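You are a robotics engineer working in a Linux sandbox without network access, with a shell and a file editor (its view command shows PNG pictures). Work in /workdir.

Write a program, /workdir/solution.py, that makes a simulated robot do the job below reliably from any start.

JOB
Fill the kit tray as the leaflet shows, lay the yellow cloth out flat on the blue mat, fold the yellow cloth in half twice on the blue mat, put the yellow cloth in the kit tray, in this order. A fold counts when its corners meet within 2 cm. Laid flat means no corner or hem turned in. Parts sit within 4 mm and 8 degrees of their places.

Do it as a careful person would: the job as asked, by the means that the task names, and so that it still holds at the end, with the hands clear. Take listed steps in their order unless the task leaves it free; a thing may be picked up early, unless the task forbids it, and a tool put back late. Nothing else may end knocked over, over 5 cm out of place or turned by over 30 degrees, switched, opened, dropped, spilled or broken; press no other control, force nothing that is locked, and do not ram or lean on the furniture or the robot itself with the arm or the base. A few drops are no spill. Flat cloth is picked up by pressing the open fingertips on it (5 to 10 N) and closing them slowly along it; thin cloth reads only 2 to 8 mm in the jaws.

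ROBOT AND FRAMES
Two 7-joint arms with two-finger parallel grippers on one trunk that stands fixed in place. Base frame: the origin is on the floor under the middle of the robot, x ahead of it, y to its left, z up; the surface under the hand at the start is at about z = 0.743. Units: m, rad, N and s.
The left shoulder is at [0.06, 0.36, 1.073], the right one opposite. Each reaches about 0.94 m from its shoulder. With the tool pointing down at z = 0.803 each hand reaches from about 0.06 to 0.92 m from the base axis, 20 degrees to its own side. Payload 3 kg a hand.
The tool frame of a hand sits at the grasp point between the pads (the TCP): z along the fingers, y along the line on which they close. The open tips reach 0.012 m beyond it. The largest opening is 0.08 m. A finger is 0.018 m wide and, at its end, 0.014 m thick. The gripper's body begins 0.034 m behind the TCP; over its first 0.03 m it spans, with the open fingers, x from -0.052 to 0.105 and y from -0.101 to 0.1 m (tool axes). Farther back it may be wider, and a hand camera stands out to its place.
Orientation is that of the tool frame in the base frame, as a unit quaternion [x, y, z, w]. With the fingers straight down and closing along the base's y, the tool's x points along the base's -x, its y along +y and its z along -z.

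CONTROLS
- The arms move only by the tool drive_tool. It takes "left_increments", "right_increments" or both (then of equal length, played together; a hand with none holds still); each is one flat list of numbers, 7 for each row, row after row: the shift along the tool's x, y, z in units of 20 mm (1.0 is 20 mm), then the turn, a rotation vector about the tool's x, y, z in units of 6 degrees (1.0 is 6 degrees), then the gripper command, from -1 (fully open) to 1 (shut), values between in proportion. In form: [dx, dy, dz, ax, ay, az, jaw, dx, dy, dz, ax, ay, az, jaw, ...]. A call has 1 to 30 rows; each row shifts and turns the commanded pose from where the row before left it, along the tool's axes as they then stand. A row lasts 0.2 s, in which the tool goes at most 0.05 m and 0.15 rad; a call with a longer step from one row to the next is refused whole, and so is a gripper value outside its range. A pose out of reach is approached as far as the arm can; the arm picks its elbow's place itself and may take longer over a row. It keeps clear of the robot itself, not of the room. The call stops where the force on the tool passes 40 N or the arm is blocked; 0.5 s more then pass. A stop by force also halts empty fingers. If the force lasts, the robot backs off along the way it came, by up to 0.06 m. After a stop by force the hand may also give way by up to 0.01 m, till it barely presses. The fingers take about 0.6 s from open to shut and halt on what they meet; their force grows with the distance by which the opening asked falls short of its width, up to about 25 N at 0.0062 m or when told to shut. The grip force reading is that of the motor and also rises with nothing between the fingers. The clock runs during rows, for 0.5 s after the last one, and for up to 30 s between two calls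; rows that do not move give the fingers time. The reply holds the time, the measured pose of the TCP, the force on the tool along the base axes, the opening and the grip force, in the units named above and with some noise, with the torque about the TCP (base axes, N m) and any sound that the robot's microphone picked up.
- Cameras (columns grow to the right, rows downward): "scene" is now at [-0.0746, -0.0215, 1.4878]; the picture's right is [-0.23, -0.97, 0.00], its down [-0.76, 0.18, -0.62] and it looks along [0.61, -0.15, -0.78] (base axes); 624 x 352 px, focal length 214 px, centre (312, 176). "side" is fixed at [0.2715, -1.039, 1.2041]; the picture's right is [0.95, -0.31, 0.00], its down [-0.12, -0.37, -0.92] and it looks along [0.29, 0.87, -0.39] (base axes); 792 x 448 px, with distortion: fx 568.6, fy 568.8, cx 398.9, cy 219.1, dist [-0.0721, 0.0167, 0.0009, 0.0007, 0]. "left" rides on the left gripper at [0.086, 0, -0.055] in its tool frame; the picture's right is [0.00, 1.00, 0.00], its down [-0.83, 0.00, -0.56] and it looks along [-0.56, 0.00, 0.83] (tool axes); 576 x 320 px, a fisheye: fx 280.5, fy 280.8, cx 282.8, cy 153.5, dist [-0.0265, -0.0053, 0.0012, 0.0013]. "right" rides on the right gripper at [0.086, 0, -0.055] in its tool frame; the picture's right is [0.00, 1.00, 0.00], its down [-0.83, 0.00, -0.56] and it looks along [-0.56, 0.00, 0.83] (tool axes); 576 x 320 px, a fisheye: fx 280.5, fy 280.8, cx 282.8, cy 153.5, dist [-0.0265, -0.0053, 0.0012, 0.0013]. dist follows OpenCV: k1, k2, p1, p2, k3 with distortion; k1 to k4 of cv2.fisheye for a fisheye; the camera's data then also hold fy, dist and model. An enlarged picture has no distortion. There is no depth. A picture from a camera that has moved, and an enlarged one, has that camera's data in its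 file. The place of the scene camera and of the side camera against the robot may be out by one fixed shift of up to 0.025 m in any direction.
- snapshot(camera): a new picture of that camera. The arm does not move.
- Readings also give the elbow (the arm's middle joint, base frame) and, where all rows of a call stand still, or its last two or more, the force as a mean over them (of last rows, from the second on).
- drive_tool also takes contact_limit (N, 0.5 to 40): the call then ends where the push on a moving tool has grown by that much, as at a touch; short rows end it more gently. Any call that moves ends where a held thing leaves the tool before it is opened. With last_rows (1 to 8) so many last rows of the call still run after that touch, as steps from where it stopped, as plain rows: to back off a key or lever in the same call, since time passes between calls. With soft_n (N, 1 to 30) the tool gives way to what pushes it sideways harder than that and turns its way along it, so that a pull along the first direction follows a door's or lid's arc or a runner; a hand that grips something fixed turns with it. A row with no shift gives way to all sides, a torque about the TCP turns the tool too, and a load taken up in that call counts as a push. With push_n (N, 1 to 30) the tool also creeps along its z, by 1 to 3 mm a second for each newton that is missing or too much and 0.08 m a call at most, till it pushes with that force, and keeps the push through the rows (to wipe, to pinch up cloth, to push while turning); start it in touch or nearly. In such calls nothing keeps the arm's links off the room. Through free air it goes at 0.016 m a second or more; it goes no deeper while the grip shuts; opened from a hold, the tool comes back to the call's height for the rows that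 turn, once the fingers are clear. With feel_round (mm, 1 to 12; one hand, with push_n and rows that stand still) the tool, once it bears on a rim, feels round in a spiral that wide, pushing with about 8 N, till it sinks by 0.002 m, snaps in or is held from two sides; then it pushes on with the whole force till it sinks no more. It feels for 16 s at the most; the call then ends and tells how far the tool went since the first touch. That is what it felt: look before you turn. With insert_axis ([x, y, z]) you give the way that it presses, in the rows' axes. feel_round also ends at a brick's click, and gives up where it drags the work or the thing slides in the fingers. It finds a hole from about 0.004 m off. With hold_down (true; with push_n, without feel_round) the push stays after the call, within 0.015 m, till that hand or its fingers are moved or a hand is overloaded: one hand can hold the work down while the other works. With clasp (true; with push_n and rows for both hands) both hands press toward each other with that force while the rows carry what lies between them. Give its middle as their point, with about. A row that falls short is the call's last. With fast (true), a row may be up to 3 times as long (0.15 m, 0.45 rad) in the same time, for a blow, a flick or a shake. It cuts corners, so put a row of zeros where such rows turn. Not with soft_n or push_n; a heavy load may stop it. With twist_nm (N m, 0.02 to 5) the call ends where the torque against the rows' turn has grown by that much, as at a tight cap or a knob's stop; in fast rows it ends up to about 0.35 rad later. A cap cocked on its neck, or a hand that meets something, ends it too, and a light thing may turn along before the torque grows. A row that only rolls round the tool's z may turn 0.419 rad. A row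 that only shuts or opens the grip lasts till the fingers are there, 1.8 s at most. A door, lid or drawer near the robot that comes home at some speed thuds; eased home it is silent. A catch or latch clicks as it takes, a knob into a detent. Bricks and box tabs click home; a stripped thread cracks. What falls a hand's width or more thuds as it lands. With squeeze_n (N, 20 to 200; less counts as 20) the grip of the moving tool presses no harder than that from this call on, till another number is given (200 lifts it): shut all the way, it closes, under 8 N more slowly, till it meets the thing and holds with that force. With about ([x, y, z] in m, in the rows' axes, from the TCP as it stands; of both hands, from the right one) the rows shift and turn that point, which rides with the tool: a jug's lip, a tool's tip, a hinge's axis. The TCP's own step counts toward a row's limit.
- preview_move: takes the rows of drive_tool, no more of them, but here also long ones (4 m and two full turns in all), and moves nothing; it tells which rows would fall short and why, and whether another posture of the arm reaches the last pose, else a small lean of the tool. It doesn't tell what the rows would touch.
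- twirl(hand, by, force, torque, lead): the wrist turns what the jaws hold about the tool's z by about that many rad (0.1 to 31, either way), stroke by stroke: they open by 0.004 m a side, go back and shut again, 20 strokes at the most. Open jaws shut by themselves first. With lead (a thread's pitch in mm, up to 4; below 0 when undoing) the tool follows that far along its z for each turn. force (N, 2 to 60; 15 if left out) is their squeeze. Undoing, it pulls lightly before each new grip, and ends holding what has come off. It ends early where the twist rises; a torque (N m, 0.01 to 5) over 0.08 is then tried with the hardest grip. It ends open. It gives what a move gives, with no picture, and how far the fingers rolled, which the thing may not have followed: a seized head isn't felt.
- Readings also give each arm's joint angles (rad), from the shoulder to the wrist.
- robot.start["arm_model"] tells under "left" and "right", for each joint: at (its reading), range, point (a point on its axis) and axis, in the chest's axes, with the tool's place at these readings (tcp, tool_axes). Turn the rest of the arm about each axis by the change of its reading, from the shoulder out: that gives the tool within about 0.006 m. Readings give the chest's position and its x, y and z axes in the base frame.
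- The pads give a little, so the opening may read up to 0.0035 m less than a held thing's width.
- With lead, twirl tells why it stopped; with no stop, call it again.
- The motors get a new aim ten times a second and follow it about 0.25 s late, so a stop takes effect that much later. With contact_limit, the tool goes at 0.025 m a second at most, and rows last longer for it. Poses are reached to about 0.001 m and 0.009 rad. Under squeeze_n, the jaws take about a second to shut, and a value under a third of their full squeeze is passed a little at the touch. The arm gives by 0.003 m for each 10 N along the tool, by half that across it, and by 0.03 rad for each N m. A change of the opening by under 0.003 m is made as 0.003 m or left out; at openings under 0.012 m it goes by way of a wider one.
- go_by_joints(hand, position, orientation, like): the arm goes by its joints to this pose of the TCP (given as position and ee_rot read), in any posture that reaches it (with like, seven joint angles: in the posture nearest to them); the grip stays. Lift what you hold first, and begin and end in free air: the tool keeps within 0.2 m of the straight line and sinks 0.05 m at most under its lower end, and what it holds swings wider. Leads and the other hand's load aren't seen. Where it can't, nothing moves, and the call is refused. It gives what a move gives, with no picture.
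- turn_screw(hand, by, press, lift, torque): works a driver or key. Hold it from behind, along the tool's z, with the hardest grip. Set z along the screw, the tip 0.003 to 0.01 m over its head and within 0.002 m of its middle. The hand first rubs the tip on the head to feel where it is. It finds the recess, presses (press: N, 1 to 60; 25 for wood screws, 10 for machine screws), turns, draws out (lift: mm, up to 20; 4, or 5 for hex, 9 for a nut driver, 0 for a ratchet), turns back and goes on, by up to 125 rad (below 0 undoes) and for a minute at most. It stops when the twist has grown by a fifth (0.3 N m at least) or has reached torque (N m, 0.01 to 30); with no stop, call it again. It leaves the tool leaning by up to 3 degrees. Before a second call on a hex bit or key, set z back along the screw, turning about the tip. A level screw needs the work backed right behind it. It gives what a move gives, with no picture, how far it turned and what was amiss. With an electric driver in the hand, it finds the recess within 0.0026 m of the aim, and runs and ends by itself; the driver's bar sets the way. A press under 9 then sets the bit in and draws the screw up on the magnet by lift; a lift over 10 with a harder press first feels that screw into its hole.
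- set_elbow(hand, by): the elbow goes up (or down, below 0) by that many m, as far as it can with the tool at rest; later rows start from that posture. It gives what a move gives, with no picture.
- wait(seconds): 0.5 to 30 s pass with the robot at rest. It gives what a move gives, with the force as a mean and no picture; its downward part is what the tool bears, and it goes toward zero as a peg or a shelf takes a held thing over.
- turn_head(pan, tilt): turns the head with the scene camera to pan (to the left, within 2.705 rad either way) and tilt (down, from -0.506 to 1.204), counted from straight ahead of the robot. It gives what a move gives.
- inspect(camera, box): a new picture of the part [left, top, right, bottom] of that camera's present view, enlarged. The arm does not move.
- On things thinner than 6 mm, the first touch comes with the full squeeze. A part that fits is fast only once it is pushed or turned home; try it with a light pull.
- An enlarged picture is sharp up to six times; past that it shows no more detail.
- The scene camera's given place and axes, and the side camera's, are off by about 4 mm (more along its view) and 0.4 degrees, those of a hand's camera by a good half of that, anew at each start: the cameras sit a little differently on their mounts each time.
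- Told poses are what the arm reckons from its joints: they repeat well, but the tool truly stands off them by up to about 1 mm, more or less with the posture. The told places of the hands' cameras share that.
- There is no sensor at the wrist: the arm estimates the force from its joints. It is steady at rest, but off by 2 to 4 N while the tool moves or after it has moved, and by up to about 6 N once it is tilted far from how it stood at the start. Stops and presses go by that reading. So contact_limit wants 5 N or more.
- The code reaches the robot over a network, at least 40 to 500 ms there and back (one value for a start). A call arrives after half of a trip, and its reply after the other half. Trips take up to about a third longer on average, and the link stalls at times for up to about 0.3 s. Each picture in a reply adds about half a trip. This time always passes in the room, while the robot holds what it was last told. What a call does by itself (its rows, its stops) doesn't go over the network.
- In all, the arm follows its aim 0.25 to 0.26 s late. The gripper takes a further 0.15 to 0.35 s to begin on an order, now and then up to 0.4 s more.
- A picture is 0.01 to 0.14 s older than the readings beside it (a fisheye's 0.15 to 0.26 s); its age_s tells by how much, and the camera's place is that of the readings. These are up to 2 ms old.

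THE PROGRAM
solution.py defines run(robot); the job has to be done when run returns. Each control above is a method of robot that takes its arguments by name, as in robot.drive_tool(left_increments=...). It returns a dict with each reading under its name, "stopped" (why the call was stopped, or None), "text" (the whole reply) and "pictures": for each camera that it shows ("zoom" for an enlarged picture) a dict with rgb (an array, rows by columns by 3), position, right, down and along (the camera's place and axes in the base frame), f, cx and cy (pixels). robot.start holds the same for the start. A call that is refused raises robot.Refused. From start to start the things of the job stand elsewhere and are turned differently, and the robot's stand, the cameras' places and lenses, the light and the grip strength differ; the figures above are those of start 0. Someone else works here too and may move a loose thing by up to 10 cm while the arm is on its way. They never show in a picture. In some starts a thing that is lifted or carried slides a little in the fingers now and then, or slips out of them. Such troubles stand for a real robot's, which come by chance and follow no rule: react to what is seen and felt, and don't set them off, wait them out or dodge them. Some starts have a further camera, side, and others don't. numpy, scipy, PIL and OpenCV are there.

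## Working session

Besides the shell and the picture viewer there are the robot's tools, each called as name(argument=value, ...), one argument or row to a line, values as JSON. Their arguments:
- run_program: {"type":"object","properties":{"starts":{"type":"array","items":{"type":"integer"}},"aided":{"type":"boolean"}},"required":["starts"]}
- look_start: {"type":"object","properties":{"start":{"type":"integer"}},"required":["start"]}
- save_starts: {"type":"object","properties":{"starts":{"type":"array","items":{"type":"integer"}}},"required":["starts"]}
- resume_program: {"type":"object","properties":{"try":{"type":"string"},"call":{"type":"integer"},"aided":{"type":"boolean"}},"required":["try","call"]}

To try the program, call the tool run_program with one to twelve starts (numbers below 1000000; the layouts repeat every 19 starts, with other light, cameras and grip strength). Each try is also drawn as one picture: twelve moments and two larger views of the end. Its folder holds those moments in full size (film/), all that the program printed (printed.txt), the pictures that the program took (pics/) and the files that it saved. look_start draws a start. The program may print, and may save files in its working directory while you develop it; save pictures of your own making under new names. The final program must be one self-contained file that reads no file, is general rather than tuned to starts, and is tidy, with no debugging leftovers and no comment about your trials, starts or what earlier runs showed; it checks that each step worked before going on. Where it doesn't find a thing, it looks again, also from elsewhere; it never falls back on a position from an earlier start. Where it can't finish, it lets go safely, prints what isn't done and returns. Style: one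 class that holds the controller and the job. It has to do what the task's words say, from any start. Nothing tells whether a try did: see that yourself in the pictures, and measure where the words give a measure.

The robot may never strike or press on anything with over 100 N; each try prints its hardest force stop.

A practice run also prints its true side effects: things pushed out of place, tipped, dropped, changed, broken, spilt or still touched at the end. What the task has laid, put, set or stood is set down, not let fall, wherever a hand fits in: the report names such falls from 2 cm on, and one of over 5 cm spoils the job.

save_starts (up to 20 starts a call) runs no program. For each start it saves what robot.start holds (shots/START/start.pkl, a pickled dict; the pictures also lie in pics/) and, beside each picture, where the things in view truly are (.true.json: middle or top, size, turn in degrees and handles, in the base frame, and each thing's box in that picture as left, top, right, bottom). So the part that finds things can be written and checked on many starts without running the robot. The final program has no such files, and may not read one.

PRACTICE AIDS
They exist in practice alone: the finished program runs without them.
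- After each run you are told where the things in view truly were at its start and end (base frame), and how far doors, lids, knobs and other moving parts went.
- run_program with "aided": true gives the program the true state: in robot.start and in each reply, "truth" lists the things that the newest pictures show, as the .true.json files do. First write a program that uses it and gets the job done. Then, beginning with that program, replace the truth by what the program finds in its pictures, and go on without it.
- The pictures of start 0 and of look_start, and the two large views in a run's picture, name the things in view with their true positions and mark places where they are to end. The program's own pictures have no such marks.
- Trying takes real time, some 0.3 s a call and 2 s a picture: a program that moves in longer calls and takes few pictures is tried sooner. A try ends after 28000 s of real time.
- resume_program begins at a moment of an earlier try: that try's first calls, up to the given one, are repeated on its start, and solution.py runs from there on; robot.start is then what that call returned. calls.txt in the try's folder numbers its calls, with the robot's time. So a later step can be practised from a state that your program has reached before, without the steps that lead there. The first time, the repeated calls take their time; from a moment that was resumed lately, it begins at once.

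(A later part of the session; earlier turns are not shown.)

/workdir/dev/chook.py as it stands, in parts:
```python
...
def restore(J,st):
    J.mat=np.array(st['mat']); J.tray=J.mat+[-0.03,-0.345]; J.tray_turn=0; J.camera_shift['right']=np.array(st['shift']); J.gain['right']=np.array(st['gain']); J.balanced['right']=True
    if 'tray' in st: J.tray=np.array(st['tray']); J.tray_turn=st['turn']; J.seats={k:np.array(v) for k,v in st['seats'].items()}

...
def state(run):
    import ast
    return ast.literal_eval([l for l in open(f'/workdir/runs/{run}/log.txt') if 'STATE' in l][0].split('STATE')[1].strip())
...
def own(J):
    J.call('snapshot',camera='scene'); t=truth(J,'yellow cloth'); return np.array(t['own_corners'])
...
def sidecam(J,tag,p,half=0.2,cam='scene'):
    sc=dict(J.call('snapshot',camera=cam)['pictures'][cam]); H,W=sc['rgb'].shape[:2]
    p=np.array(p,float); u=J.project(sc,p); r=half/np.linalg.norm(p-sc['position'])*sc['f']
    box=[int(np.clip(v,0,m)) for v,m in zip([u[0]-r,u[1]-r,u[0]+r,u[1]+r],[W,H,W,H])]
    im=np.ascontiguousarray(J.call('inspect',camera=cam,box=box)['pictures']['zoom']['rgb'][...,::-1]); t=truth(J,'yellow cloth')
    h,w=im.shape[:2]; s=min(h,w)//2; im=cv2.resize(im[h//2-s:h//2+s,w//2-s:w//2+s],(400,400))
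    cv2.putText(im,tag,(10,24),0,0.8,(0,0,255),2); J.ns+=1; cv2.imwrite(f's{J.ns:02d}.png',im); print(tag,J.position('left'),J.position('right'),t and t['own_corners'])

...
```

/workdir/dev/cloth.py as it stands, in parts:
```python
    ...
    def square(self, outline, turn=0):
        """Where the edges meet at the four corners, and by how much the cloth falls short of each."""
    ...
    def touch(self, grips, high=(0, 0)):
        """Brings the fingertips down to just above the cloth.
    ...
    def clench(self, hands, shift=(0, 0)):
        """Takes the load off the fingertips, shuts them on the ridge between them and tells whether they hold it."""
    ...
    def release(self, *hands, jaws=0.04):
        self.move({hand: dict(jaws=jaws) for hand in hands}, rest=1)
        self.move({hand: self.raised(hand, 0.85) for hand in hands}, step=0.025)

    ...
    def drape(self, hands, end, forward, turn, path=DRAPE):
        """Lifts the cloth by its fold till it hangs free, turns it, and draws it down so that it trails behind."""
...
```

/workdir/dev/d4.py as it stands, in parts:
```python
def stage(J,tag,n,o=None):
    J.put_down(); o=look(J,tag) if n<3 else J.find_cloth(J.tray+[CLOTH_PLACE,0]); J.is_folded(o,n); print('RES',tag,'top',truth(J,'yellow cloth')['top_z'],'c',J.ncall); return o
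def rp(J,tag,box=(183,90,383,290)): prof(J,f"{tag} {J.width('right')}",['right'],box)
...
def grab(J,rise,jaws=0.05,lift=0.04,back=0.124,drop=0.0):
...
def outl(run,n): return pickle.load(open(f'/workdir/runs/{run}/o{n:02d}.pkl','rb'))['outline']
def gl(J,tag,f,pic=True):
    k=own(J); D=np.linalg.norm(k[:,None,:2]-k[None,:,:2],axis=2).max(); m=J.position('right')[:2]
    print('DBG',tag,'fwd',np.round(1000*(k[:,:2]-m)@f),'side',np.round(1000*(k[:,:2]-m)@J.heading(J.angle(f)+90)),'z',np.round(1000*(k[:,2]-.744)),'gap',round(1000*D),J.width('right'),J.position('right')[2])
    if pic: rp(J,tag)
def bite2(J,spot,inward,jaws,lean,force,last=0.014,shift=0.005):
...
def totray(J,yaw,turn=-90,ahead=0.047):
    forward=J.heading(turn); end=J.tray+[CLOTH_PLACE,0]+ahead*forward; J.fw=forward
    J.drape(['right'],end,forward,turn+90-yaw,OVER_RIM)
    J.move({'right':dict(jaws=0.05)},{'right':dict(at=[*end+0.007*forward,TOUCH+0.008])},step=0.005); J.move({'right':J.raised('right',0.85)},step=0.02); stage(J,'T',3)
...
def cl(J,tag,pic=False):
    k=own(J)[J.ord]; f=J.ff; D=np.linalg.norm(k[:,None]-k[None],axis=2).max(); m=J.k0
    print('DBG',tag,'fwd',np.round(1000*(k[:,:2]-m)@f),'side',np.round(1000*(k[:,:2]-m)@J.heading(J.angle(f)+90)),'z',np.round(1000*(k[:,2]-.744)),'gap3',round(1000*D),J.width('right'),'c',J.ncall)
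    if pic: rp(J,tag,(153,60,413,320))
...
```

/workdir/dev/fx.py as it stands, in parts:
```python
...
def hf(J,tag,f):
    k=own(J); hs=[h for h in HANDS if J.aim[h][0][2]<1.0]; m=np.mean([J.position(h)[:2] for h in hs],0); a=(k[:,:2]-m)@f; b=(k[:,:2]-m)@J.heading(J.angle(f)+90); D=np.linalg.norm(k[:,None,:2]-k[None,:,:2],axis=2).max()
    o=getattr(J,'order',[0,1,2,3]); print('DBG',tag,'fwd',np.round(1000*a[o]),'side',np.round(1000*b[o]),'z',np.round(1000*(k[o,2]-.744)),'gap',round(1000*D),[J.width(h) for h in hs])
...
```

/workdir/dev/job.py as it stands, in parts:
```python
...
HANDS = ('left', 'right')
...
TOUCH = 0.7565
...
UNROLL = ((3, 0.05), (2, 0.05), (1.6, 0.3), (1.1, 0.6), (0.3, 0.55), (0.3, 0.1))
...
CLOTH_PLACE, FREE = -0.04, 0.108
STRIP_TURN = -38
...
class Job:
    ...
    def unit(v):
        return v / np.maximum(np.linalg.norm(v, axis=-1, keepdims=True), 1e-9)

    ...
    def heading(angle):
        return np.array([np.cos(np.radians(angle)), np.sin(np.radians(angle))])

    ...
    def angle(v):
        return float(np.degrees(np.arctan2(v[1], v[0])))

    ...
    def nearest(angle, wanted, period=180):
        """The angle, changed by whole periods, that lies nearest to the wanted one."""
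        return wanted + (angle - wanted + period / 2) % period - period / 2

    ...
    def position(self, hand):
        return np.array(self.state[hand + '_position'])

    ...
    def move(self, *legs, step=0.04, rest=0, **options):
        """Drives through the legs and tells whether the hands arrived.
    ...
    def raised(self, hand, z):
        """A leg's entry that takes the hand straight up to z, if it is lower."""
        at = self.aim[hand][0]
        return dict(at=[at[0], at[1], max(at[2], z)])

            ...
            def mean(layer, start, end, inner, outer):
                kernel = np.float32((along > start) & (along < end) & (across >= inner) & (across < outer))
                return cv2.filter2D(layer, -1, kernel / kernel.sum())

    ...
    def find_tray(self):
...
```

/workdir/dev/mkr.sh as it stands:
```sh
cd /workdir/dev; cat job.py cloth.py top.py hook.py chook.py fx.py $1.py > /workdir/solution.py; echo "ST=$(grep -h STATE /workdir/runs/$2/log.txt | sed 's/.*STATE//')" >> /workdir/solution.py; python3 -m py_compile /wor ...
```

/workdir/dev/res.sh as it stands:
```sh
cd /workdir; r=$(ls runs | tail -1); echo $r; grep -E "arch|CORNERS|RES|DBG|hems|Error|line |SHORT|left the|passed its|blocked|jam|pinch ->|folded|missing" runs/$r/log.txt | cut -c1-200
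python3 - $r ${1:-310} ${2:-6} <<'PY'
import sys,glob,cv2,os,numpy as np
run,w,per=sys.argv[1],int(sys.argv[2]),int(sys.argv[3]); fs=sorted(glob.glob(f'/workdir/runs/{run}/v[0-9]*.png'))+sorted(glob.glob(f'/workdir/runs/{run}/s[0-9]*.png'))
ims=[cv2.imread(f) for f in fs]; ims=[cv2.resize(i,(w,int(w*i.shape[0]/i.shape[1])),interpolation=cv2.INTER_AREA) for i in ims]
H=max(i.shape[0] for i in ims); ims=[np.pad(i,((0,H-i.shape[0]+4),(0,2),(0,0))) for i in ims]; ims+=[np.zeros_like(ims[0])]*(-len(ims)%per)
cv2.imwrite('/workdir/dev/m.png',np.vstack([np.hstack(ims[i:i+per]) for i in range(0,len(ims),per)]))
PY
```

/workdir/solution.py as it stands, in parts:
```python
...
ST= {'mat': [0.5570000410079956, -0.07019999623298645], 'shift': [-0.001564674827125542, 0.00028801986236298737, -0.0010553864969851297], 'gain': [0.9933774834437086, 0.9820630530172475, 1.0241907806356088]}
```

resume_program(
  try="111_start51",
  call=137,
  aided=true,
)

```text
start 51: the program ran to its end; ended at 380 s after 23 calls; force stops 0; side effects: none; picture: runs/146_start51/film.png
truly, at the start (base frame, m): green service fuse middle [0.515, 0.286, 0.765], turned -145.0 degrees; red service fuse middle [0.492, 0.34, 0.765], turned 35.0 degrees; blue service fuse middle [0.385, 0.276, 0.765], turned 121.0 degrees; yellow service fuse middle [0.453, 0.168, 0.765], turned 53.0 degrees; purple tape roll middle [0.441, 0.429, 0.749], turned -129.0 degrees; yellow cloth middle [0.649, 0.293, 0.757], its own corners [[0.666, 0.39, 0.741], [0.646, 0.3, 0.741], [0.603, 0.157, 0.741], [0.578, 0.321, 0.742]], 26% lying open; blue mat top [0.56, -0.07, 0.743], turned -90.0 degrees; kit tray top [0.49, -0.415, 0.744], turned -90.0 degrees
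truly, at the end (base frame, m): green service fuse middle [0.558, 0.608, 0.765], turned 135.0 degrees; red service fuse middle [0.502, 0.61, 0.765], turned -20.0 degrees; blue service fuse middle [0.439, 0.609, 0.765], turned 46.0 degrees; yellow service fuse middle [0.381, 0.609, 0.765], turned -16.0 degrees; purple tape roll middle [0.627, 0.608, 0.749], turned 131.0 degrees; yellow cloth middle [0.494, -0.035, 0.747], its own corners [[0.393, -0.043, 0.753], [0.395, -0.047, 0.752], [0.396, -0.039, 0.744], [0.414, -0.057, 0.763]], 27% lying open; blue mat top [0.56, -0.07, 0.743], turned -90.0 degrees; kit tray top [0.49, -0.415, 0.744], turned -90.0 degrees
```

```bash
cd /workdir; sh dev/res.sh 380 4
```

```text
146_start51
 DBG strip fwd [-296. -293.   -1.    1.] side [ 4.  1.  3. -3.] z [ 0.  0. 11.  0.] gap3 298 0.08 c 2
 jam [0.0073]
 pinch -> True [0.0043]
 DBG bit fwd [-288. -281.   -6.   -2.] side [-13. -18.   3.  -2.] z [14.  9. 11.  0.] gap3 286 0.0043 c 8
 DBG top fwd [-184. -169.   -5.   -1.] side [-26. -57.   2.  -1.] z [95. 82. 12.  0.] gap3 208 0.0032 c 11
 DBG down fwd [-67. -66.  -4.   0.] side [-15. -41.   2.  -1.] z [15.  4. 11.  0.] gap3 78 0.0035 c 14
 DBG landed fwd [  1. -24.  -3.   1.] side [ 3.  1.  5. -2.] z [ 9. 19.  8.  0.] gap3 32 0.05 c 19
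 folded 2 0.1483 0.1512 0.964 [4. 6. 1. 1.] [154. 146. 141. 147.]
 RES f2 T [25] c 23
 CORNERS 2 -6 3 z9 | -4 0 z8 | -3 7 z0 | 14 -10 z19
 RES f2 top 0.779 c 23
```

View /workdir/dev/m.png

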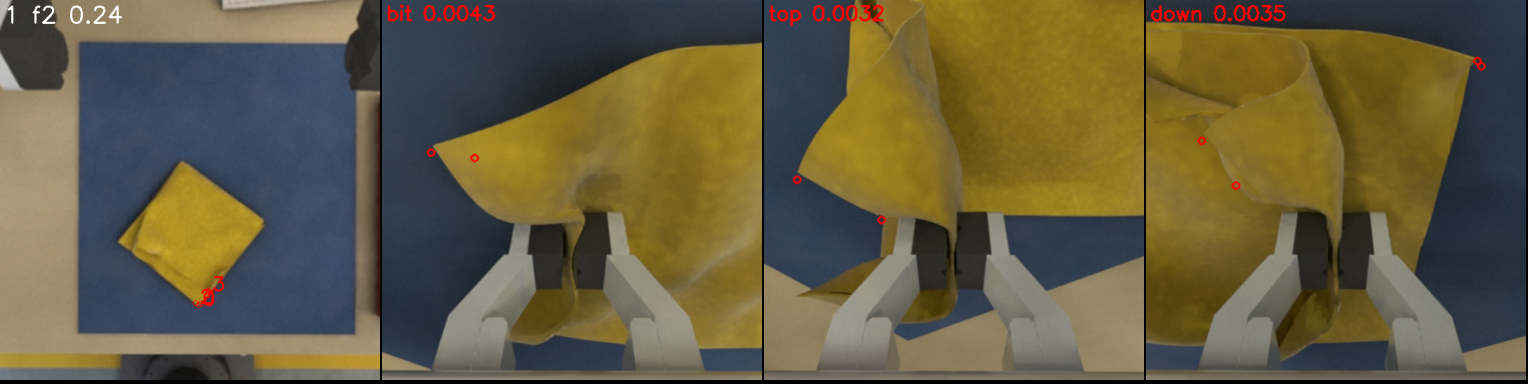

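```bash
cd /workdir; cat >> dev/y.py <<'E'
def sweep(J,corner,out,flap=0.024,base=0.0036,jaws=0.0):
    yaw=J.nearest(J.angle(out),50); L=lambda b,r,**k:{'right':dict(at=[*corner-b*out,TOUCH+base+r],**k)}
    J.move({'right':J.raised('right',0.82)},L(3*flap+0.009,0.06,yaw=yaw,pitch=0,roll=0,jaws=jaws),dict(L(3*flap+0.009,0.002),step=0.02),step=0.05)
    J.move(*[L(i*flap+0.009,r*flap) for i,r in UNROLL[1:]],step=0.006)
    J.move({'right':{},'rows':5},push_n=6); J.move({'right':J.raised('right',0.82)})
E
cp dev/y.py dev/d4.py; cat >> dev/d4.py <<'E'
def dev(J):
    restore(J,ST); o=outl('146_start51',1); d=J.heading(142); k=own(J); J.ord=[0,1,2,3]; J.ff=d; J.k0=k[2,:2]
    nr,fr,fl,nl=J.square(o,STRIP_TURN)[0]; cl(J,'before')
    sweep(J,nr,J.unit(nr-fl)); cl(J,'swept')
    sweep(J,nl,J.unit(nl-fr),0.03); cl(J,'swept2')
    o=stage(J,'f2',2)
    J.find_tray(); nr,fr,fl,nl=J.square(o,STRIP_TURN)[0]; inward=J.heading(J.angle(fl-fr)+90)
    yaw=bite2(J,(fr+fl)/2+0.03*inward,inward,0.044,5,6); totray(J,yaw)
E
sed -i 's/^OVER_RIM = .*/OVER_RIM = ((0.19, 0.06), (0.05, 0.055), (0, 0.008))/' dev/cloth.py dev/job.py; sh dev/mkr.sh d4 104_start51
```

```text
(no output)
```

resume_program(
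  try="146_start51",
  call=160,
  aided=true,
)

```text
start 51: the program ran to its end; ended at 444 s after 47 calls; force stops 0; side effects: none; picture: runs/147_start51/film.png
truly, at the start (base frame, m): green service fuse middle [0.515, 0.286, 0.765], turned -145.0 degrees; red service fuse middle [0.492, 0.34, 0.765], turned 35.0 degrees; blue service fuse middle [0.385, 0.276, 0.765], turned 121.0 degrees; yellow service fuse middle [0.453, 0.168, 0.765], turned 53.0 degrees; purple tape roll middle [0.441, 0.429, 0.749], turned -129.0 degrees; yellow cloth middle [0.649, 0.293, 0.757], its own corners [[0.666, 0.39, 0.741], [0.646, 0.3, 0.741], [0.603, 0.157, 0.741], [0.578, 0.321, 0.742]], 26% lying open; blue mat top [0.56, -0.07, 0.743], turned -90.0 degrees; kit tray top [0.49, -0.415, 0.744], turned -90.0 degrees
truly, at the end (base frame, m): green service fuse middle [0.558, 0.608, 0.765], turned 135.0 degrees; red service fuse middle [0.502, 0.61, 0.765], turned -20.0 degrees; blue service fuse middle [0.439, 0.609, 0.765], turned 46.0 degrees; yellow service fuse middle [0.381, 0.609, 0.765], turned -16.0 degrees; purple tape roll middle [0.627, 0.608, 0.749], turned 131.0 degrees; yellow cloth middle [0.487, -0.407, 0.748], its own corners [[0.418, -0.344, 0.749], [0.425, -0.323, 0.755], [0.425, -0.32, 0.745], [0.417, -0.364, 0.759]], 27% lying open; blue mat top [0.56, -0.07, 0.743], turned -90.0 degrees; kit tray top [0.49, -0.415, 0.744], turned -90.0 degrees; kit tray middle [0.53, -0.415, 0.76], turned -90.0 degrees
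```

```bash
cd /workdir; sh dev/res.sh 380 4
```

```text
147_start51
 DBG before fwd [ -0.  -4.   0. -25.] side [5. 7. 0. 3.] z [ 9.  8.  0. 19.] gap3 32 0.08 c 2
 DBG swept fwd [ -0.  -4.   0. -24.] side [5. 6. 0. 8.] z [ 8.  7.  0. 13.] gap3 28 0.0 c 7
 DBG swept2 fwd [  3.  -1.   2. -20.] side [5. 7. 0. 6.] z [ 8.  7.  0. 14.] gap3 27 0.0 c 12
 folded 2 0.1482 0.1505 0.972 [2. 4. 2. 3.] [150. 147. 145. 146.]
 RES f2 T [22] c 18
 CORNERS 2 -5 3 z8 | -3 0 z7 | -2 6 z0 | 11 -11 z14
 RES f2 top 0.761 c 18
 DBG press fwd [-142. -139. -142. -120.] side [-64. -66. -60. -67.] z [ 8.  7.  0. 14.] gap 23 0.0432 0.7585
 DBG half fwd [-140. -136. -139. -117.] side [-68. -69. -63. -69.] z [ 8.  8.  0. 14.] gap 23 0.0295 0.7574
 DBG pushed fwd [-127. -130. -132. -105.] side [-68. -68. -63. -70.] z [ 9.  8.  0. 14.] gap 28 0.0132 0.7571
 DBG shut fwd [-122. -129. -132. -100.] side [-67. -64. -60. -68.] z [ 9. 10.  0. 16.] gap 33 0.0035 0.7572
 DBG lift fwd [-122. -130. -132. -100.] side [-65. -62. -59. -66.] z [ 8. 10.  0. 15.] gap 33 0.0032 0.7615
 DBG up fwd [ -92. -106. -110.  -73.] side [-63. -59. -54. -68.] z [5. 9. 0. 6.] gap 40 [0.0025]
 DBG down fwd [-118. -139. -142.  -96.] side [-69. -63. -63. -71.] z [ 7. 11.  1. 17.] gap 47 [0.0025]
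 folded 3 0.1524 0.1612 0.922 [2. 4. 1. 7.] [146. 151. 149. 155.]
 RES f3 T [44] c 47
 CORNERS 3 -3 -6 z5 | 3 14 z11 | 3 17 z1 | -4 -26 z15
 RES T top 0.768 c 47
```

View /workdir/dev/m.png

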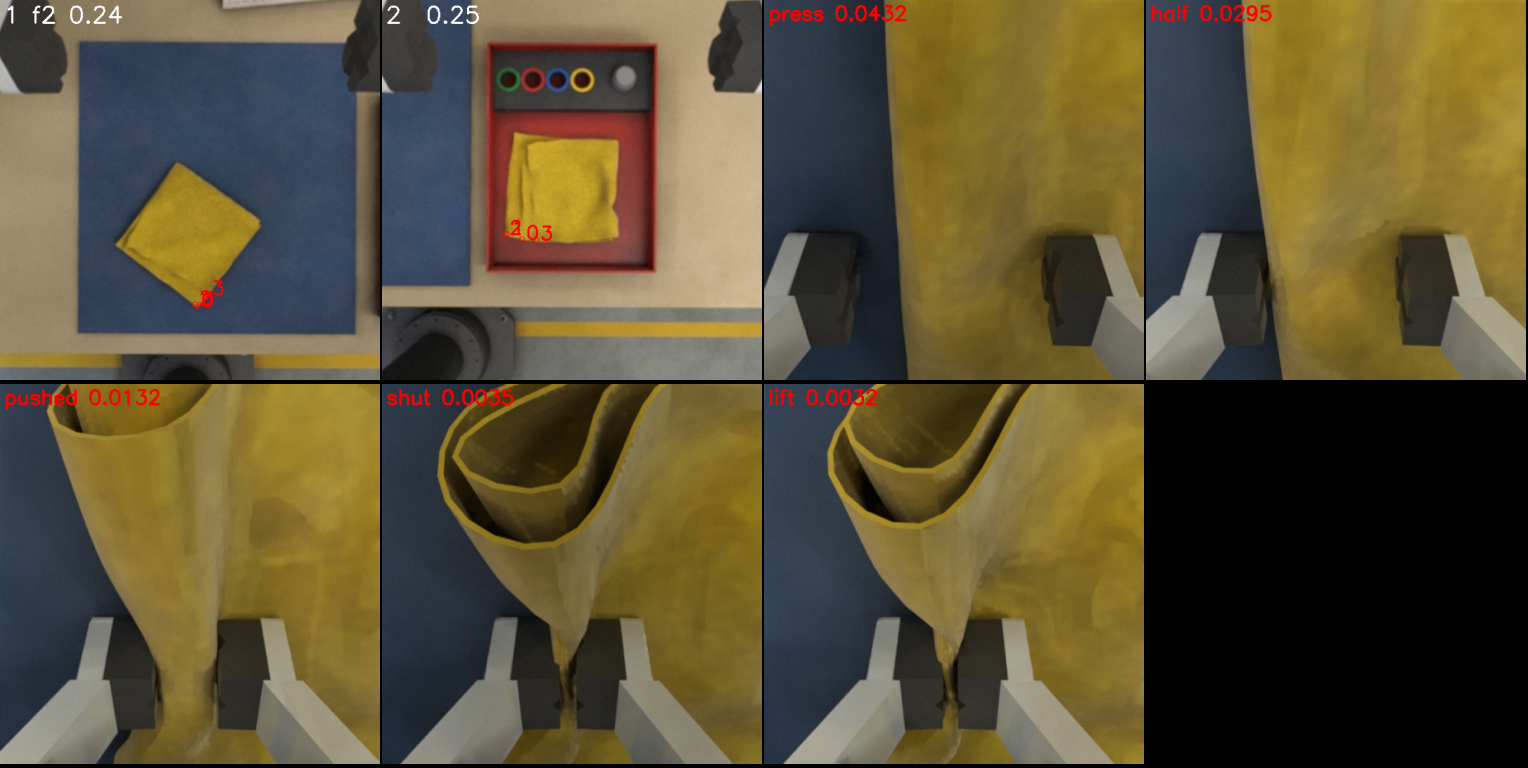

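```bash
cd /workdir; for r in $(ls runs | awk -F_ '$1>=129 && $1<=141'); do echo "== $r $(sed -n '/^def dev(J)/,$p' runs/$r/solution.py | tail -n +2 | grep -v '^ST=' | tr '\n' ';' | cut -c1-260)"; grep -hE "^ *(DBG (shut|up|down)|RES f)" runs/$r/log.txt | sed -E 's/ +/ /g; s/\. / /g; s/\.\]/]/g' | cut -c1-120 | head -6; done 2>/dev/null | head -120
```

```text
== 129_start51     restore(J,ST); o=look(J,'F1'); spot,direction,along,forward=frame(J,o);    P=lambda back,rise,**m: dict(at=[*spot-back*along,TOUCH+rise],**m);    J.travel('right',P(0.24,0.17,yaw=direction,pitch=15,jaws=0.08));    J.pinch({'left':(spot,direction-180,0.05)}
== 130_start51     restore(J,ST); o=look(J,'F1'); J.second_fold(o); stage(J,'F2',2);
 DBG shut d01 d23 d12 d03 [213, 228, 14, 3] z [ 2 11 0 0] [0.0035, 0.003]
 DBG shut [0.0035, 0.003] 46 -124 z2 | -123 4 z11 | -131 15 z0 | 49 -123 z0
 DBG up d01 d23 d12 d03 [30, 4, 19, 15] z [52 68 44 44] [0.0035, 0.003]
 DBG up [0.0035, 0.003] -19 -60 z52 | -50 -69 z68 | -34 -59 z45 | -33 -55 z44
 DBG down d01 d23 d12 d03 [24, 17, 14, 13] z [ 0 10 0 2] [0.0035, 0.003]
 DBG down [0.0035, 0.003] -111 0 z0 | -126 -19 z10 | -135 -8 z0 | -123 3 z2
== 131_start51     restore(J,ST); o=look(J,'F1'); J.second_fold(o); stage(J,'F2',2);
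 DBG shut d01 d23 d12 d03 [207, 212, 5, 4] z [ 1 11 0 0] [0.0025, 0.0035]
 DBG up d01 d23 d12 d03 [39, 11, 21, 19] z [52 56 43 46] [0.0025, 0.0035]
 DBG down d01 d23 d12 d03 [9, 5, 7, 13] z [ 0 12 0 0] [0.0025, 0.0037]
 RES f2 T [15] c 35
== 132_start51     restore(J,ST); J.use('right');    J.travel('right',dict(at=[0.4,-0.23,0.9],yaw=90,pitch=0,jaws=0.0));    for x,y,el in ((0.36,-0.23,0),(0.36,-0.23,0),(0.36,-0.23,-0.05),(0.42,-0.23,0)):;        if el: J.move({'right':J.raised('right',0.83)}); J.call('set_e
== 133_start51     restore(J,ST); J.use('right');    for pitch in (0,10,-10):;      for x,y,yaw in ((0.365,-0.228,94),(0.358,-0.223,88),(0.37,-0.25,96)):;        J.travel('right',dict(at=[0.5,-0.23,0.95],yaw=0,pitch=0,jaws=0.052)); z=TOUCH+0.0016*(pitch!=0);        L=lambda 
== 134_start51     restore(J,ST); J.use('right');    for force,pitch in ((7,0),(4,0),(7,10)):;      for x,y,yaw in ((0.39,-0.25,94),(0.388,-0.24,88),(0.4,-0.255,96)):;        J.travel('right',dict(at=[0.5,-0.23,0.95],yaw=0,pitch=0,jaws=0.052)); z=TOUCH+0.0016*(pitch!=0);    
== 135_start51     restore(J,ST); o=look(J,'F1'); J.second_fold(o); stage(J,'F2',2);
 DBG shut d01 d23 d12 d03 [219, 224, 6, 3] z [ 1 11 0 0] [0.0025, 0.0035]
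 DBG down d01 d23 d12 d03 [15, 7, 6, 21] z [ 0 12 0 1] [0.0025, 0.0035]
 RES f2 T [19] c 37
== 136_start51     restore(J,ST); o=look(J,'F1'); J.second_fold(o);
 DBG up fwd [ 10 -34 -10 -9] side [-78 -70 -77 -74] z [50 56 45 46] gap 45
 DBG up wide fwd [ 17 -21 -4 -3] side [-82 -88 -78 -79] z [51 60 43 44] gap 38
== 137_start51 
 DBG shut d01 d23 d12 d03 [197, 200, 4, 2] z [ 1 10 0 0] [0.0025, 0.0035]
 DBG up fwd [ 29 -10 12 13] side [-70 -78 -74 -72] z [57 59 49 51] gap 40 [0.0025, 0.0035]
 DBG down fwd [-73 -90 -94 -86] side [-92 -91 -91 -82] z [ 0 12 0 2] gap 21 [0.0025, 0.0037]
== 138_start51 
 DBG shut d01 d23 d12 d03 [197, 201, 3, 4] z [ 1 10 0 0] [0.0025, 0.004]
 DBG up fwd [ 24 -12 9 9] side [-77 -76 -71 -78] z [59 56 47 53] gap 36 [0.0025, 0.004]
 DBG down fwd [-74 -93 -97 -93] side [-92 -88 -87 -81] z [ 0 12 0 0] gap 23 [0.0025, 0.004]
== 139_start51     restore(J,ST); o=look(J,'F1'); J.second_fold(o); o=stage(J,'F2',2); sidecam(J,'side',[*o.mean(0),0.75],0.13,'side'); J.stow(o); stage(J,'T',3);
 DBG shut fwd [ 114 112 -115 -111] side [-71 -68 -68 -68] z [ 1 0 0 11] gap 229 [0.0025, 0.0035]
 DBG up fwd [ 20 0 3 -24] side [-71 -75 -82 -77] z [48 45 45 55] gap 45 [0.0025, 0.0035]
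 DBG down fwd [-102 -111 -115 -112] side [-74 -70 -81 -81] z [ 0 1 0 12] gap 15 [0.0025, 0.0035]
 RES f2 T [12] c 34
 DBG up fwd [-123 -132 -132 -108] side [-43 -33 -36 -35] z [ 0 0 0 13] gap 24 [0.0022]
 DBG down fwd [-139 -140 -142 -119] side [-64 -56 -53 -49] z [ 1 1 2 15] gap 24 [0.0022]
== 140_start51     restore(J,ST); o=J.see_cloth(); P=J.square(o,STRIP_TURN)[0]; print('P',P.tolist());    inward=J.heading(J.angle(P[2]-P[1])+90);    yaw=bite2(J,(P[1]+P[2])/2+0.026*inward,inward,0.04,4,5); totray(J,yaw);
 DBG shut fwd [-123 -118 -134 -134] side [-65 -60 -59 -55] z [ 0 14 0 0] gap 17 0.0027 0.757
 DBG up fwd [-112 -106 -122 -122] side [-51 -48 -44 -40] z [ 0 14 0 0] gap 18 [0.0027]
 DBG down fwd [-130 -121 -139 -139] side [-64 -56 -56 -56] z [ 1 15 1 1] gap 18 [0.0027]
 RES f3 T [17] c 31
== 141_start51     restore(J,ST); o=J.see_cloth(); P=J.square(o,STRIP_TURN)[0]; print('P',P.tolist());    inward=J.unit(P[0]-P[2]);    yaw=bite2(J,P[2]+0.036*inward,inward,0.046,4,5); totray(J,yaw,-45,0.075);
 DBG shut fwd [-143 -146 -150 -146] side [-10 -6 -0 2] z [ 0 13 0 0] gap 12 0.0 1.0274
 DBG up fwd [-141 -145 -152 -152] side [223 223 223 227] z [ 0 13 0 0] gap 12 [0.0]
 RES f3 T [12] c 33
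```

```bash
cd /workdir; cat >> dev/y.py <<'E'
def comb(J,forward,force=4,pull=0.03,inset=0.035):
    along=J.heading(J.angle(forward)+90); O=J.aim['left'][0][:2].copy(); k=own(J)[:,:2].mean(0); diag=J.unit(O-k); p=k+inset*1.4*diag
    J.move({'right':dict(jaws=0.03)},rest=1); J.move({'right':J.raised('right',0.81)},step=0.02)
    J.move({'right':dict(at=[*p,0.80],jaws=0,pitch=0)},dict({'right':dict(at=[*p,TOUCH+0.007])},step=0.01)); hf(J,'over',forward)
    J.move({'right':{},'rows':6},push_n=force,hold_down=True); hf(J,'pressed',forward)
    for i in (1,2):
        J.move({'left':dict(at=[*O+i*pull*diag,J.aim['left'][0][2]])},step=0.005,rest=1); hf(J,f'pulled {J.state["left_contact_force"]}',forward)
    J.release(*HANDS,jaws=0.03)
E
cp dev/y.py dev/d4.py; cat >> dev/d4.py <<'E'
def dev(J):
    grab(J,0.005,drop=0.01); f=J.heading(J.aim['right'][1][0]-90); sidecam(J,'down',J.position('right'),0.1,'side'); comb(J,f); o=stage(J,'f2',2); sidecam(J,'side',[*o.mean(0),0.75],0.13,'side')
E
sh dev/mkr.sh d4 104_start51
```

```text
(no output)
```

resume_program(
  try="136_start51",
  call=151,
  aided=true,
)

```text
start 51: the program ran to its end; ended at 403 s after 36 calls; force stops 0; side effects: none; picture: runs/148_start51/film.png
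truly, at the start (base frame, m): green service fuse middle [0.515, 0.286, 0.765], turned -145.0 degrees; red service fuse middle [0.492, 0.34, 0.765], turned 35.0 degrees; blue service fuse middle [0.385, 0.276, 0.765], turned 121.0 degrees; yellow service fuse middle [0.453, 0.168, 0.765], turned 53.0 degrees; purple tape roll middle [0.441, 0.429, 0.749], turned -129.0 degrees; yellow cloth middle [0.649, 0.293, 0.757], its own corners [[0.666, 0.39, 0.741], [0.646, 0.3, 0.741], [0.603, 0.157, 0.741], [0.578, 0.321, 0.742]], 26% lying open; blue mat top [0.56, -0.07, 0.743], turned -90.0 degrees; kit tray top [0.49, -0.415, 0.744], turned -90.0 degrees
truly, at the end (base frame, m): green service fuse middle [0.558, 0.608, 0.765], turned 135.0 degrees; red service fuse middle [0.502, 0.61, 0.765], turned -20.0 degrees; blue service fuse middle [0.439, 0.609, 0.765], turned 46.0 degrees; yellow service fuse middle [0.381, 0.609, 0.765], turned -16.0 degrees; purple tape roll middle [0.627, 0.608, 0.749], turned 131.0 degrees; yellow cloth middle [0.603, -0.032, 0.748], its own corners [[0.526, -0.077, 0.744], [0.505, -0.054, 0.756], [0.505, -0.054, 0.744], [0.519, -0.058, 0.746]], 26% lying open; blue mat top [0.56, -0.07, 0.743], turned -90.0 degrees; kit tray top [0.49, -0.415, 0.744], turned -90.0 degrees
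```

```bash
cd /workdir; sh dev/res.sh 380 3
```

```text
148_start51
 DBG shut d01 d23 d12 d03 [195, 199, 4, 3] z [ 1. 10.  0.  0.] [0.0025, 0.003]
 DBG up fwd [28. -8. 14. 16.] side [-72. -77. -70. -71.] z [57. 59. 49. 52.] gap 37 [0.0025, 0.003]
 DBG down fwd [-64. -87. -93. -80.] side [-86. -91. -79. -75.] z [ 0. 18.  0.  0.] gap 29 [0.0025, 0.003]
 SHORT {right:{at:(0.5199,-0.06588,0.7635)},step:0.01} [0.6273, -0.0191, 0.7648] [0.5354, -0.0929, 0.8046]
 DBG over fwd [-49. -80. -80. -67.] side [-100.  -98.  -97.  -89.] z [ 0. 13.  0.  2.] gap 32 [0.0025, 0.0]
 DBG pressed fwd [-49. -81. -80. -67.] side [-100.  -98.  -97.  -90.] z [ 0. 13.  0.  2.] gap 32 [0.0025, 0.0]
 DBG pulled [-2.2, -0.7, -0.1] fwd [-51. -83. -82. -68.] side [-91. -86. -87. -80.] z [ 0. 12.  0.  2.] gap 33 [0.0025, 0.0]
 DBG pulled [-1.5, -1.0, -0.4] fwd [-45. -76. -76. -62.] side [-78. -72. -72. -67.] z [ 0. 12.  0.  2.] gap 31 [0.0025, 0.0]
 SHORT {left:{jaws:0.03},right:{jaws:0.03}} [0.6817, 0.0046, 0.7647] [0.5371, -0.0911, 0.7773]
 folded 2 0.1503 0.1547 0.949 [15. -2. -1.  3.] [152. 140. 143. 161.]
 RES f2 T [31] c 34
 CORNERS 2 12 -16 z0 | -8 6 z12 | -8 6 z0 | 5 2 z2
 RES f2 top 0.771 c 34
```

View /workdir/dev/m.png

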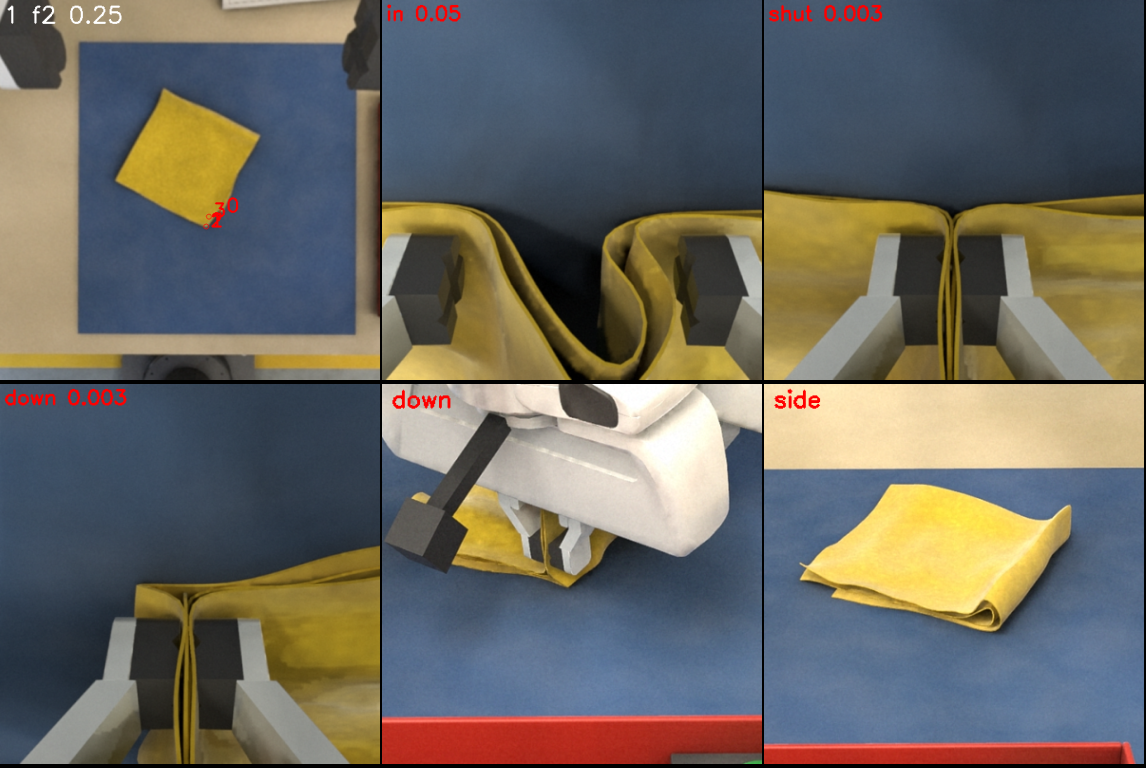

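```bash
cd /workdir; cat >> dev/y.py <<'E'
def tug(J,p,d,steps=3,each=0.009,force=3,jaws=0.05,base=0.004):
    yaw=J.nearest(J.angle(d),50); L=lambda a,z,**k:{'right':dict(at=[*p+a*d,z],**k)}
    J.move({'right':J.raised('right',0.82)},L(0,0.82,yaw=yaw,pitch=0,roll=0,jaws=jaws),dict(L(0,TOUCH+0.015),step=0.02),dict(L(0,TOUCH+base+0.001),step=0.005),step=0.05)
    J.move({'right':{},'rows':6},push_n=force)
    for i in range(steps):
        J.move(L((i+1)*each,J.aim['right'][0][2]),step=0.003,rest=1,push_n=force); cl(J,f'tug {J.position("right")[2]} {J.state["right_contact_force"]}')
    J.move({'right':J.raised('right',0.82)}); cl(J,'tugged')
def opinch(J,O,out,inset=0.024,jaws=0.06,force=5,last=0.016):
    yaw=J.nearest(J.angle(out),130); p=O-inset*out; f=out
    J.touch({'right':(p,yaw,jaws)}); J.move({'right':{},'rows':5},push_n=force); gl(J,'press',f)
    J.move({'right':dict(jaws=last),'rows':8},rest=2,push_n=force); gl(J,'closed',f)
    J.clench(['right']); gl(J,'shut',f); return yaw
def totray2(J,yaw,turn=-60,ahead=0.08,path=((0.22,0.055),(0.06,0.055),(0,0.006))):
    forward=J.heading(turn); end=J.tray+[CLOTH_PLACE,0]+ahead*forward; J.fw=forward
    J.drape(['right'],end,forward,J.nearest(turn-yaw,0),path); sidecam(J,'down',[*end,0.77],0.15,'side')
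    J.move({'right':dict(jaws=0.04)},rest=1); J.move({'right':J.raised('right',0.85)},step=0.02); stage(J,'T',3)
E
cp dev/y.py dev/d4.py; cat >> dev/d4.py <<'E'
def dev(J):
    restore(J,ST); o=outl('147_start51',1); d=J.heading(142); k=own(J); J.ord=[0,1,2,3]; J.ff=d; J.k0=k[2,:2]
    nr,fr,fl,nl=J.square(o,STRIP_TURN)[0]; cl(J,'before')
    tug(J,nr+0.055*J.unit(nl-nr)-0.06*d,d)
    o=stage(J,'f2',2); nr,fr,fl,nl=J.square(o,STRIP_TURN)[0]
    yaw=opinch(J,fl,J.unit(fl-nr)); totray2(J,yaw)
E
sh dev/mkr.sh d4 104_start51
```

```text
(no output)
```

resume_program(
  try="147_start51",
  call=178,
  aided=true,
)

```text
start 51: the program ran to its end; ended at 461 s after 41 calls; force stops 0; side effects: none; picture: runs/149_start51/film.png
truly, at the start (base frame, m): green service fuse middle [0.515, 0.286, 0.765], turned -145.0 degrees; red service fuse middle [0.492, 0.34, 0.765], turned 35.0 degrees; blue service fuse middle [0.385, 0.276, 0.765], turned 121.0 degrees; yellow service fuse middle [0.453, 0.168, 0.765], turned 53.0 degrees; purple tape roll middle [0.441, 0.429, 0.749], turned -129.0 degrees; yellow cloth middle [0.649, 0.293, 0.757], its own corners [[0.666, 0.39, 0.741], [0.646, 0.3, 0.741], [0.603, 0.157, 0.741], [0.578, 0.321, 0.742]], 26% lying open; blue mat top [0.56, -0.07, 0.743], turned -90.0 degrees; kit tray top [0.49, -0.415, 0.744], turned -90.0 degrees
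truly, at the end (base frame, m): green service fuse middle [0.558, 0.608, 0.765], turned 135.0 degrees; red service fuse middle [0.502, 0.61, 0.765], turned -20.0 degrees; blue service fuse middle [0.439, 0.609, 0.765], turned 46.0 degrees; yellow service fuse middle [0.381, 0.609, 0.765], turned -16.0 degrees; purple tape roll middle [0.627, 0.608, 0.749], turned 131.0 degrees; yellow cloth middle [0.506, -0.415, 0.749], its own corners [[0.473, -0.323, 0.754], [0.473, -0.321, 0.753], [0.475, -0.316, 0.745], [0.461, -0.343, 0.758]], 26% lying open; blue mat top [0.56, -0.07, 0.743], turned -90.0 degrees; kit tray top [0.49, -0.415, 0.744], turned -90.0 degrees; kit tray middle [0.53, -0.415, 0.76], turned -90.0 degrees
```

```bash
cd /workdir; sh dev/res.sh 380 3
```

```text
149_start51
 DBG before fwd [  1.  -4.   0. -22.] side [4. 6. 0. 6.] z [ 8.  7.  0. 14.] gap3 27 0.08 c 2
 DBG tug 0.7581 [1.5, -1.0, 3.2] fwd [  9.   6.   9. -14.] side [ 5.  6. -0.  7.] z [ 8.  7.  0. 16.] gap3 29 0.0498 c 6
 DBG tug 0.7581 [0.6, -2.3, 3.2] fwd [18. 14. 18. -5.] side [ 5.  6. -0.  6.] z [ 8.  7.  0. 16.] gap3 29 0.0498 c 8
 DBG tug 0.7581 [-0.7, -1.6, 2.2] fwd [28. 24. 27.  4.] side [ 5.  6. -0.  7.] z [ 8.  7.  0. 15.] gap3 29 0.0498 c 10
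 DBG tugged fwd [28. 24. 27.  6.] side [ 5.  6. -0.  7.] z [ 9.  8.  0. 14.] gap3 26 0.0498 c 12
 folded 2 0.1483 0.1503 0.975 [2. 5. 2. 2.] [149. 146. 146. 147.]
 RES f2 T [22] c 18
 CORNERS 2 -5 3 z9 | -3 0 z8 | -1 7 z0 | 10 -11 z14
 RES f2 top 0.761 c 18
 DBG press fwd [-182. -180. -178. -167.] side [  2.  -2.   5. -15.] z [ 9.  8.  0. 14.] gap 23 0.0587 0.7576
 DBG closed fwd [-174. -173. -174. -155.] side [ -3.  -5.   0. -20.] z [11. 10.  0. 17.] gap 28 0.016 0.7579
 DBG shut fwd [-170. -169. -172. -151.] side [  1.  -2.   1. -17.] z [13. 10.  0. 18.] gap 27 0.0025 0.758
 DBG up fwd [-119. -123. -124. -120.] side [90. 89. 94. 67.] z [19. 10.  0. 16.] gap 27 [0.0025]
 DBG down fwd [-167. -169. -173. -156.] side [35. 36. 40. 14.] z [ 9.  9.  1. 15.] gap 30 [0.0025]
 folded 3 0.1478 0.1591 0.921 [ 9. -7.  6.  7.] [142. 130. 148. 167.]
 RES f3 T [30] c 41
 CORNERS 3 2 2 z10 | 2 4 z9 | 4 9 z1 | -9 -17 z14
 RES T top 0.775 c 41
```

View /workdir/dev/m.png

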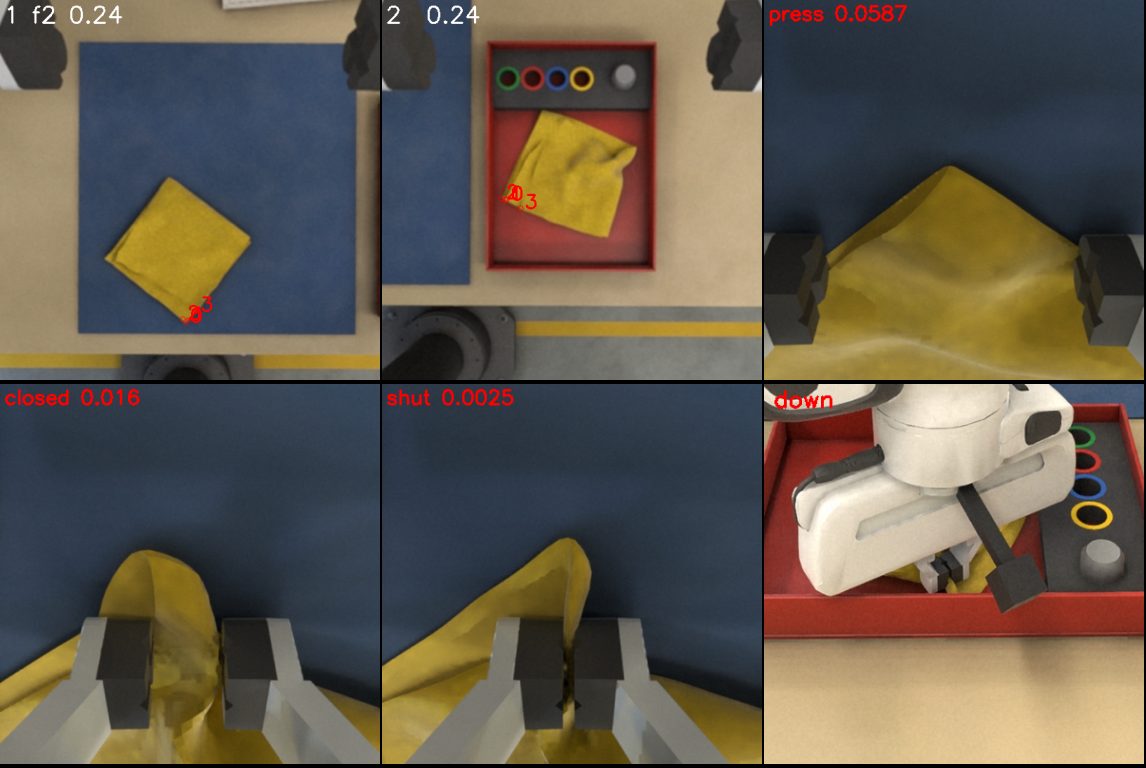

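```bash
cd /workdir; cat >> dev/y.py <<'E'
def rl(J,h,ro,forward): return -ro*float(np.sign(J.heading(J.aim[h][1][0]+90)@forward))
def grab2(J,rise,ro,path,jaws=0.05,back=0.124,drop=0.008,pics=()):
    restore(J,ST); J.opening['right']=0.05; direction=J.aim['right'][1][0]; along=J.heading(direction); forward=J.heading(direction-90); spot=J.aim['left'][0][:2].copy(); J.order=[0,3,2,1]
    J.aim['left']=(J.aim['left'][0],(direction-180,10,0),J.aim['left'][2])
    P=lambda b,r,**m: dict(at=[*spot-b*along,TOUCH+r],**m)
    J.move({'left':P(0,0.04),'right':P(back,0.055,pitch=10,jaws=jaws)},dict({'right':P(back,rise)},step=0.01),step=0.02,rest=1)
    J.move({'right':dict(jaws=0.02),'rows':6},{'right':dict(at=J.aim['right'][0]+[*-0.012*np.sin(np.radians(-ro))*forward,0.004],jaws=0.012,roll=rl(J,'right',ro,forward)),'rows':4},rest=1); J.clench(['right']); rp(J,'shut'); hf(J,'shut',forward)
    J.move({'left':P(0,0.08),'right':P(back+0.002,0.078-drop)},step=0.015)
    st={h:J.aim[h][0][:2] for h in HANDS}; mid=np.mean(list(st.values()),0); end=np.array([0.61,-0.09])
    leg=lambda b,r,ro:{h:dict(at=[*end-b*forward+p-mid,TOUCH+r-drop*(h=='right')*(r>0.06)],roll=rl(J,h,ro,forward)) for h,p in st.items()}
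    J.move({h:J.raised(h,TOUCH+0.165-drop*(h=='right')) for h in HANDS},leg(path[0][0],0.165,0),step=0.03,rest=2); hf(J,'up',forward); sidecam(J,'up',J.position('right')-[0,0,0.07],0.11,'side')
    for i,p in enumerate(path):
        J.move(leg(*p),step=0.03); hf(J,f'{p}',forward)
        if i in pics: rp(J,f'{p[1]}',(153,60,413,320))
    return forward
E
cp dev/y.py dev/d4.py; cat >> dev/d4.py <<'E'
def dev(J):
    f=grab2(J,0.005,-18,((0.22,0.13,0),(0.15,0.095,25),(0.09,0.045,30),(0.06,0.022,28),(0.02,0.019,25),(0,0.008,0)),pics=(2,3,4,5))
    J.release(*HANDS,jaws=0.03); o=stage(J,'f2',2); sidecam(J,'side',[*o.mean(0),0.75],0.13,'side')
E
sh dev/mkr.sh d4 104_start51
```

```text
(no output)
```

resume_program(
  try="136_start51",
  call=151,
  aided=true,
)

```text
start 51: the program ran to its end; ended at 406 s after 37 calls; force stops 0; side effects: none; picture: runs/150_start51/film.png
truly, at the start (base frame, m): green service fuse middle [0.515, 0.286, 0.765], turned -145.0 degrees; red service fuse middle [0.492, 0.34, 0.765], turned 35.0 degrees; blue service fuse middle [0.385, 0.276, 0.765], turned 121.0 degrees; yellow service fuse middle [0.453, 0.168, 0.765], turned 53.0 degrees; purple tape roll middle [0.441, 0.429, 0.749], turned -129.0 degrees; yellow cloth middle [0.649, 0.293, 0.757], its own corners [[0.666, 0.39, 0.741], [0.646, 0.3, 0.741], [0.603, 0.157, 0.741], [0.578, 0.321, 0.742]], 26% lying open; blue mat top [0.56, -0.07, 0.743], turned -90.0 degrees; kit tray top [0.49, -0.415, 0.744], turned -90.0 degrees
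truly, at the end (base frame, m): green service fuse middle [0.558, 0.608, 0.765], turned 135.0 degrees; red service fuse middle [0.502, 0.61, 0.765], turned -20.0 degrees; blue service fuse middle [0.439, 0.609, 0.765], turned 46.0 degrees; yellow service fuse middle [0.381, 0.609, 0.765], turned -16.0 degrees; purple tape roll middle [0.627, 0.608, 0.749], turned 131.0 degrees; yellow cloth middle [0.567, -0.072, 0.747], its own corners [[0.481, -0.108, 0.744], [0.479, -0.105, 0.757], [0.473, -0.098, 0.744], [0.476, -0.1, 0.744]], 26% lying open; blue mat top [0.56, -0.07, 0.743], turned -90.0 degrees; kit tray top [0.49, -0.415, 0.744], turned -90.0 degrees
```

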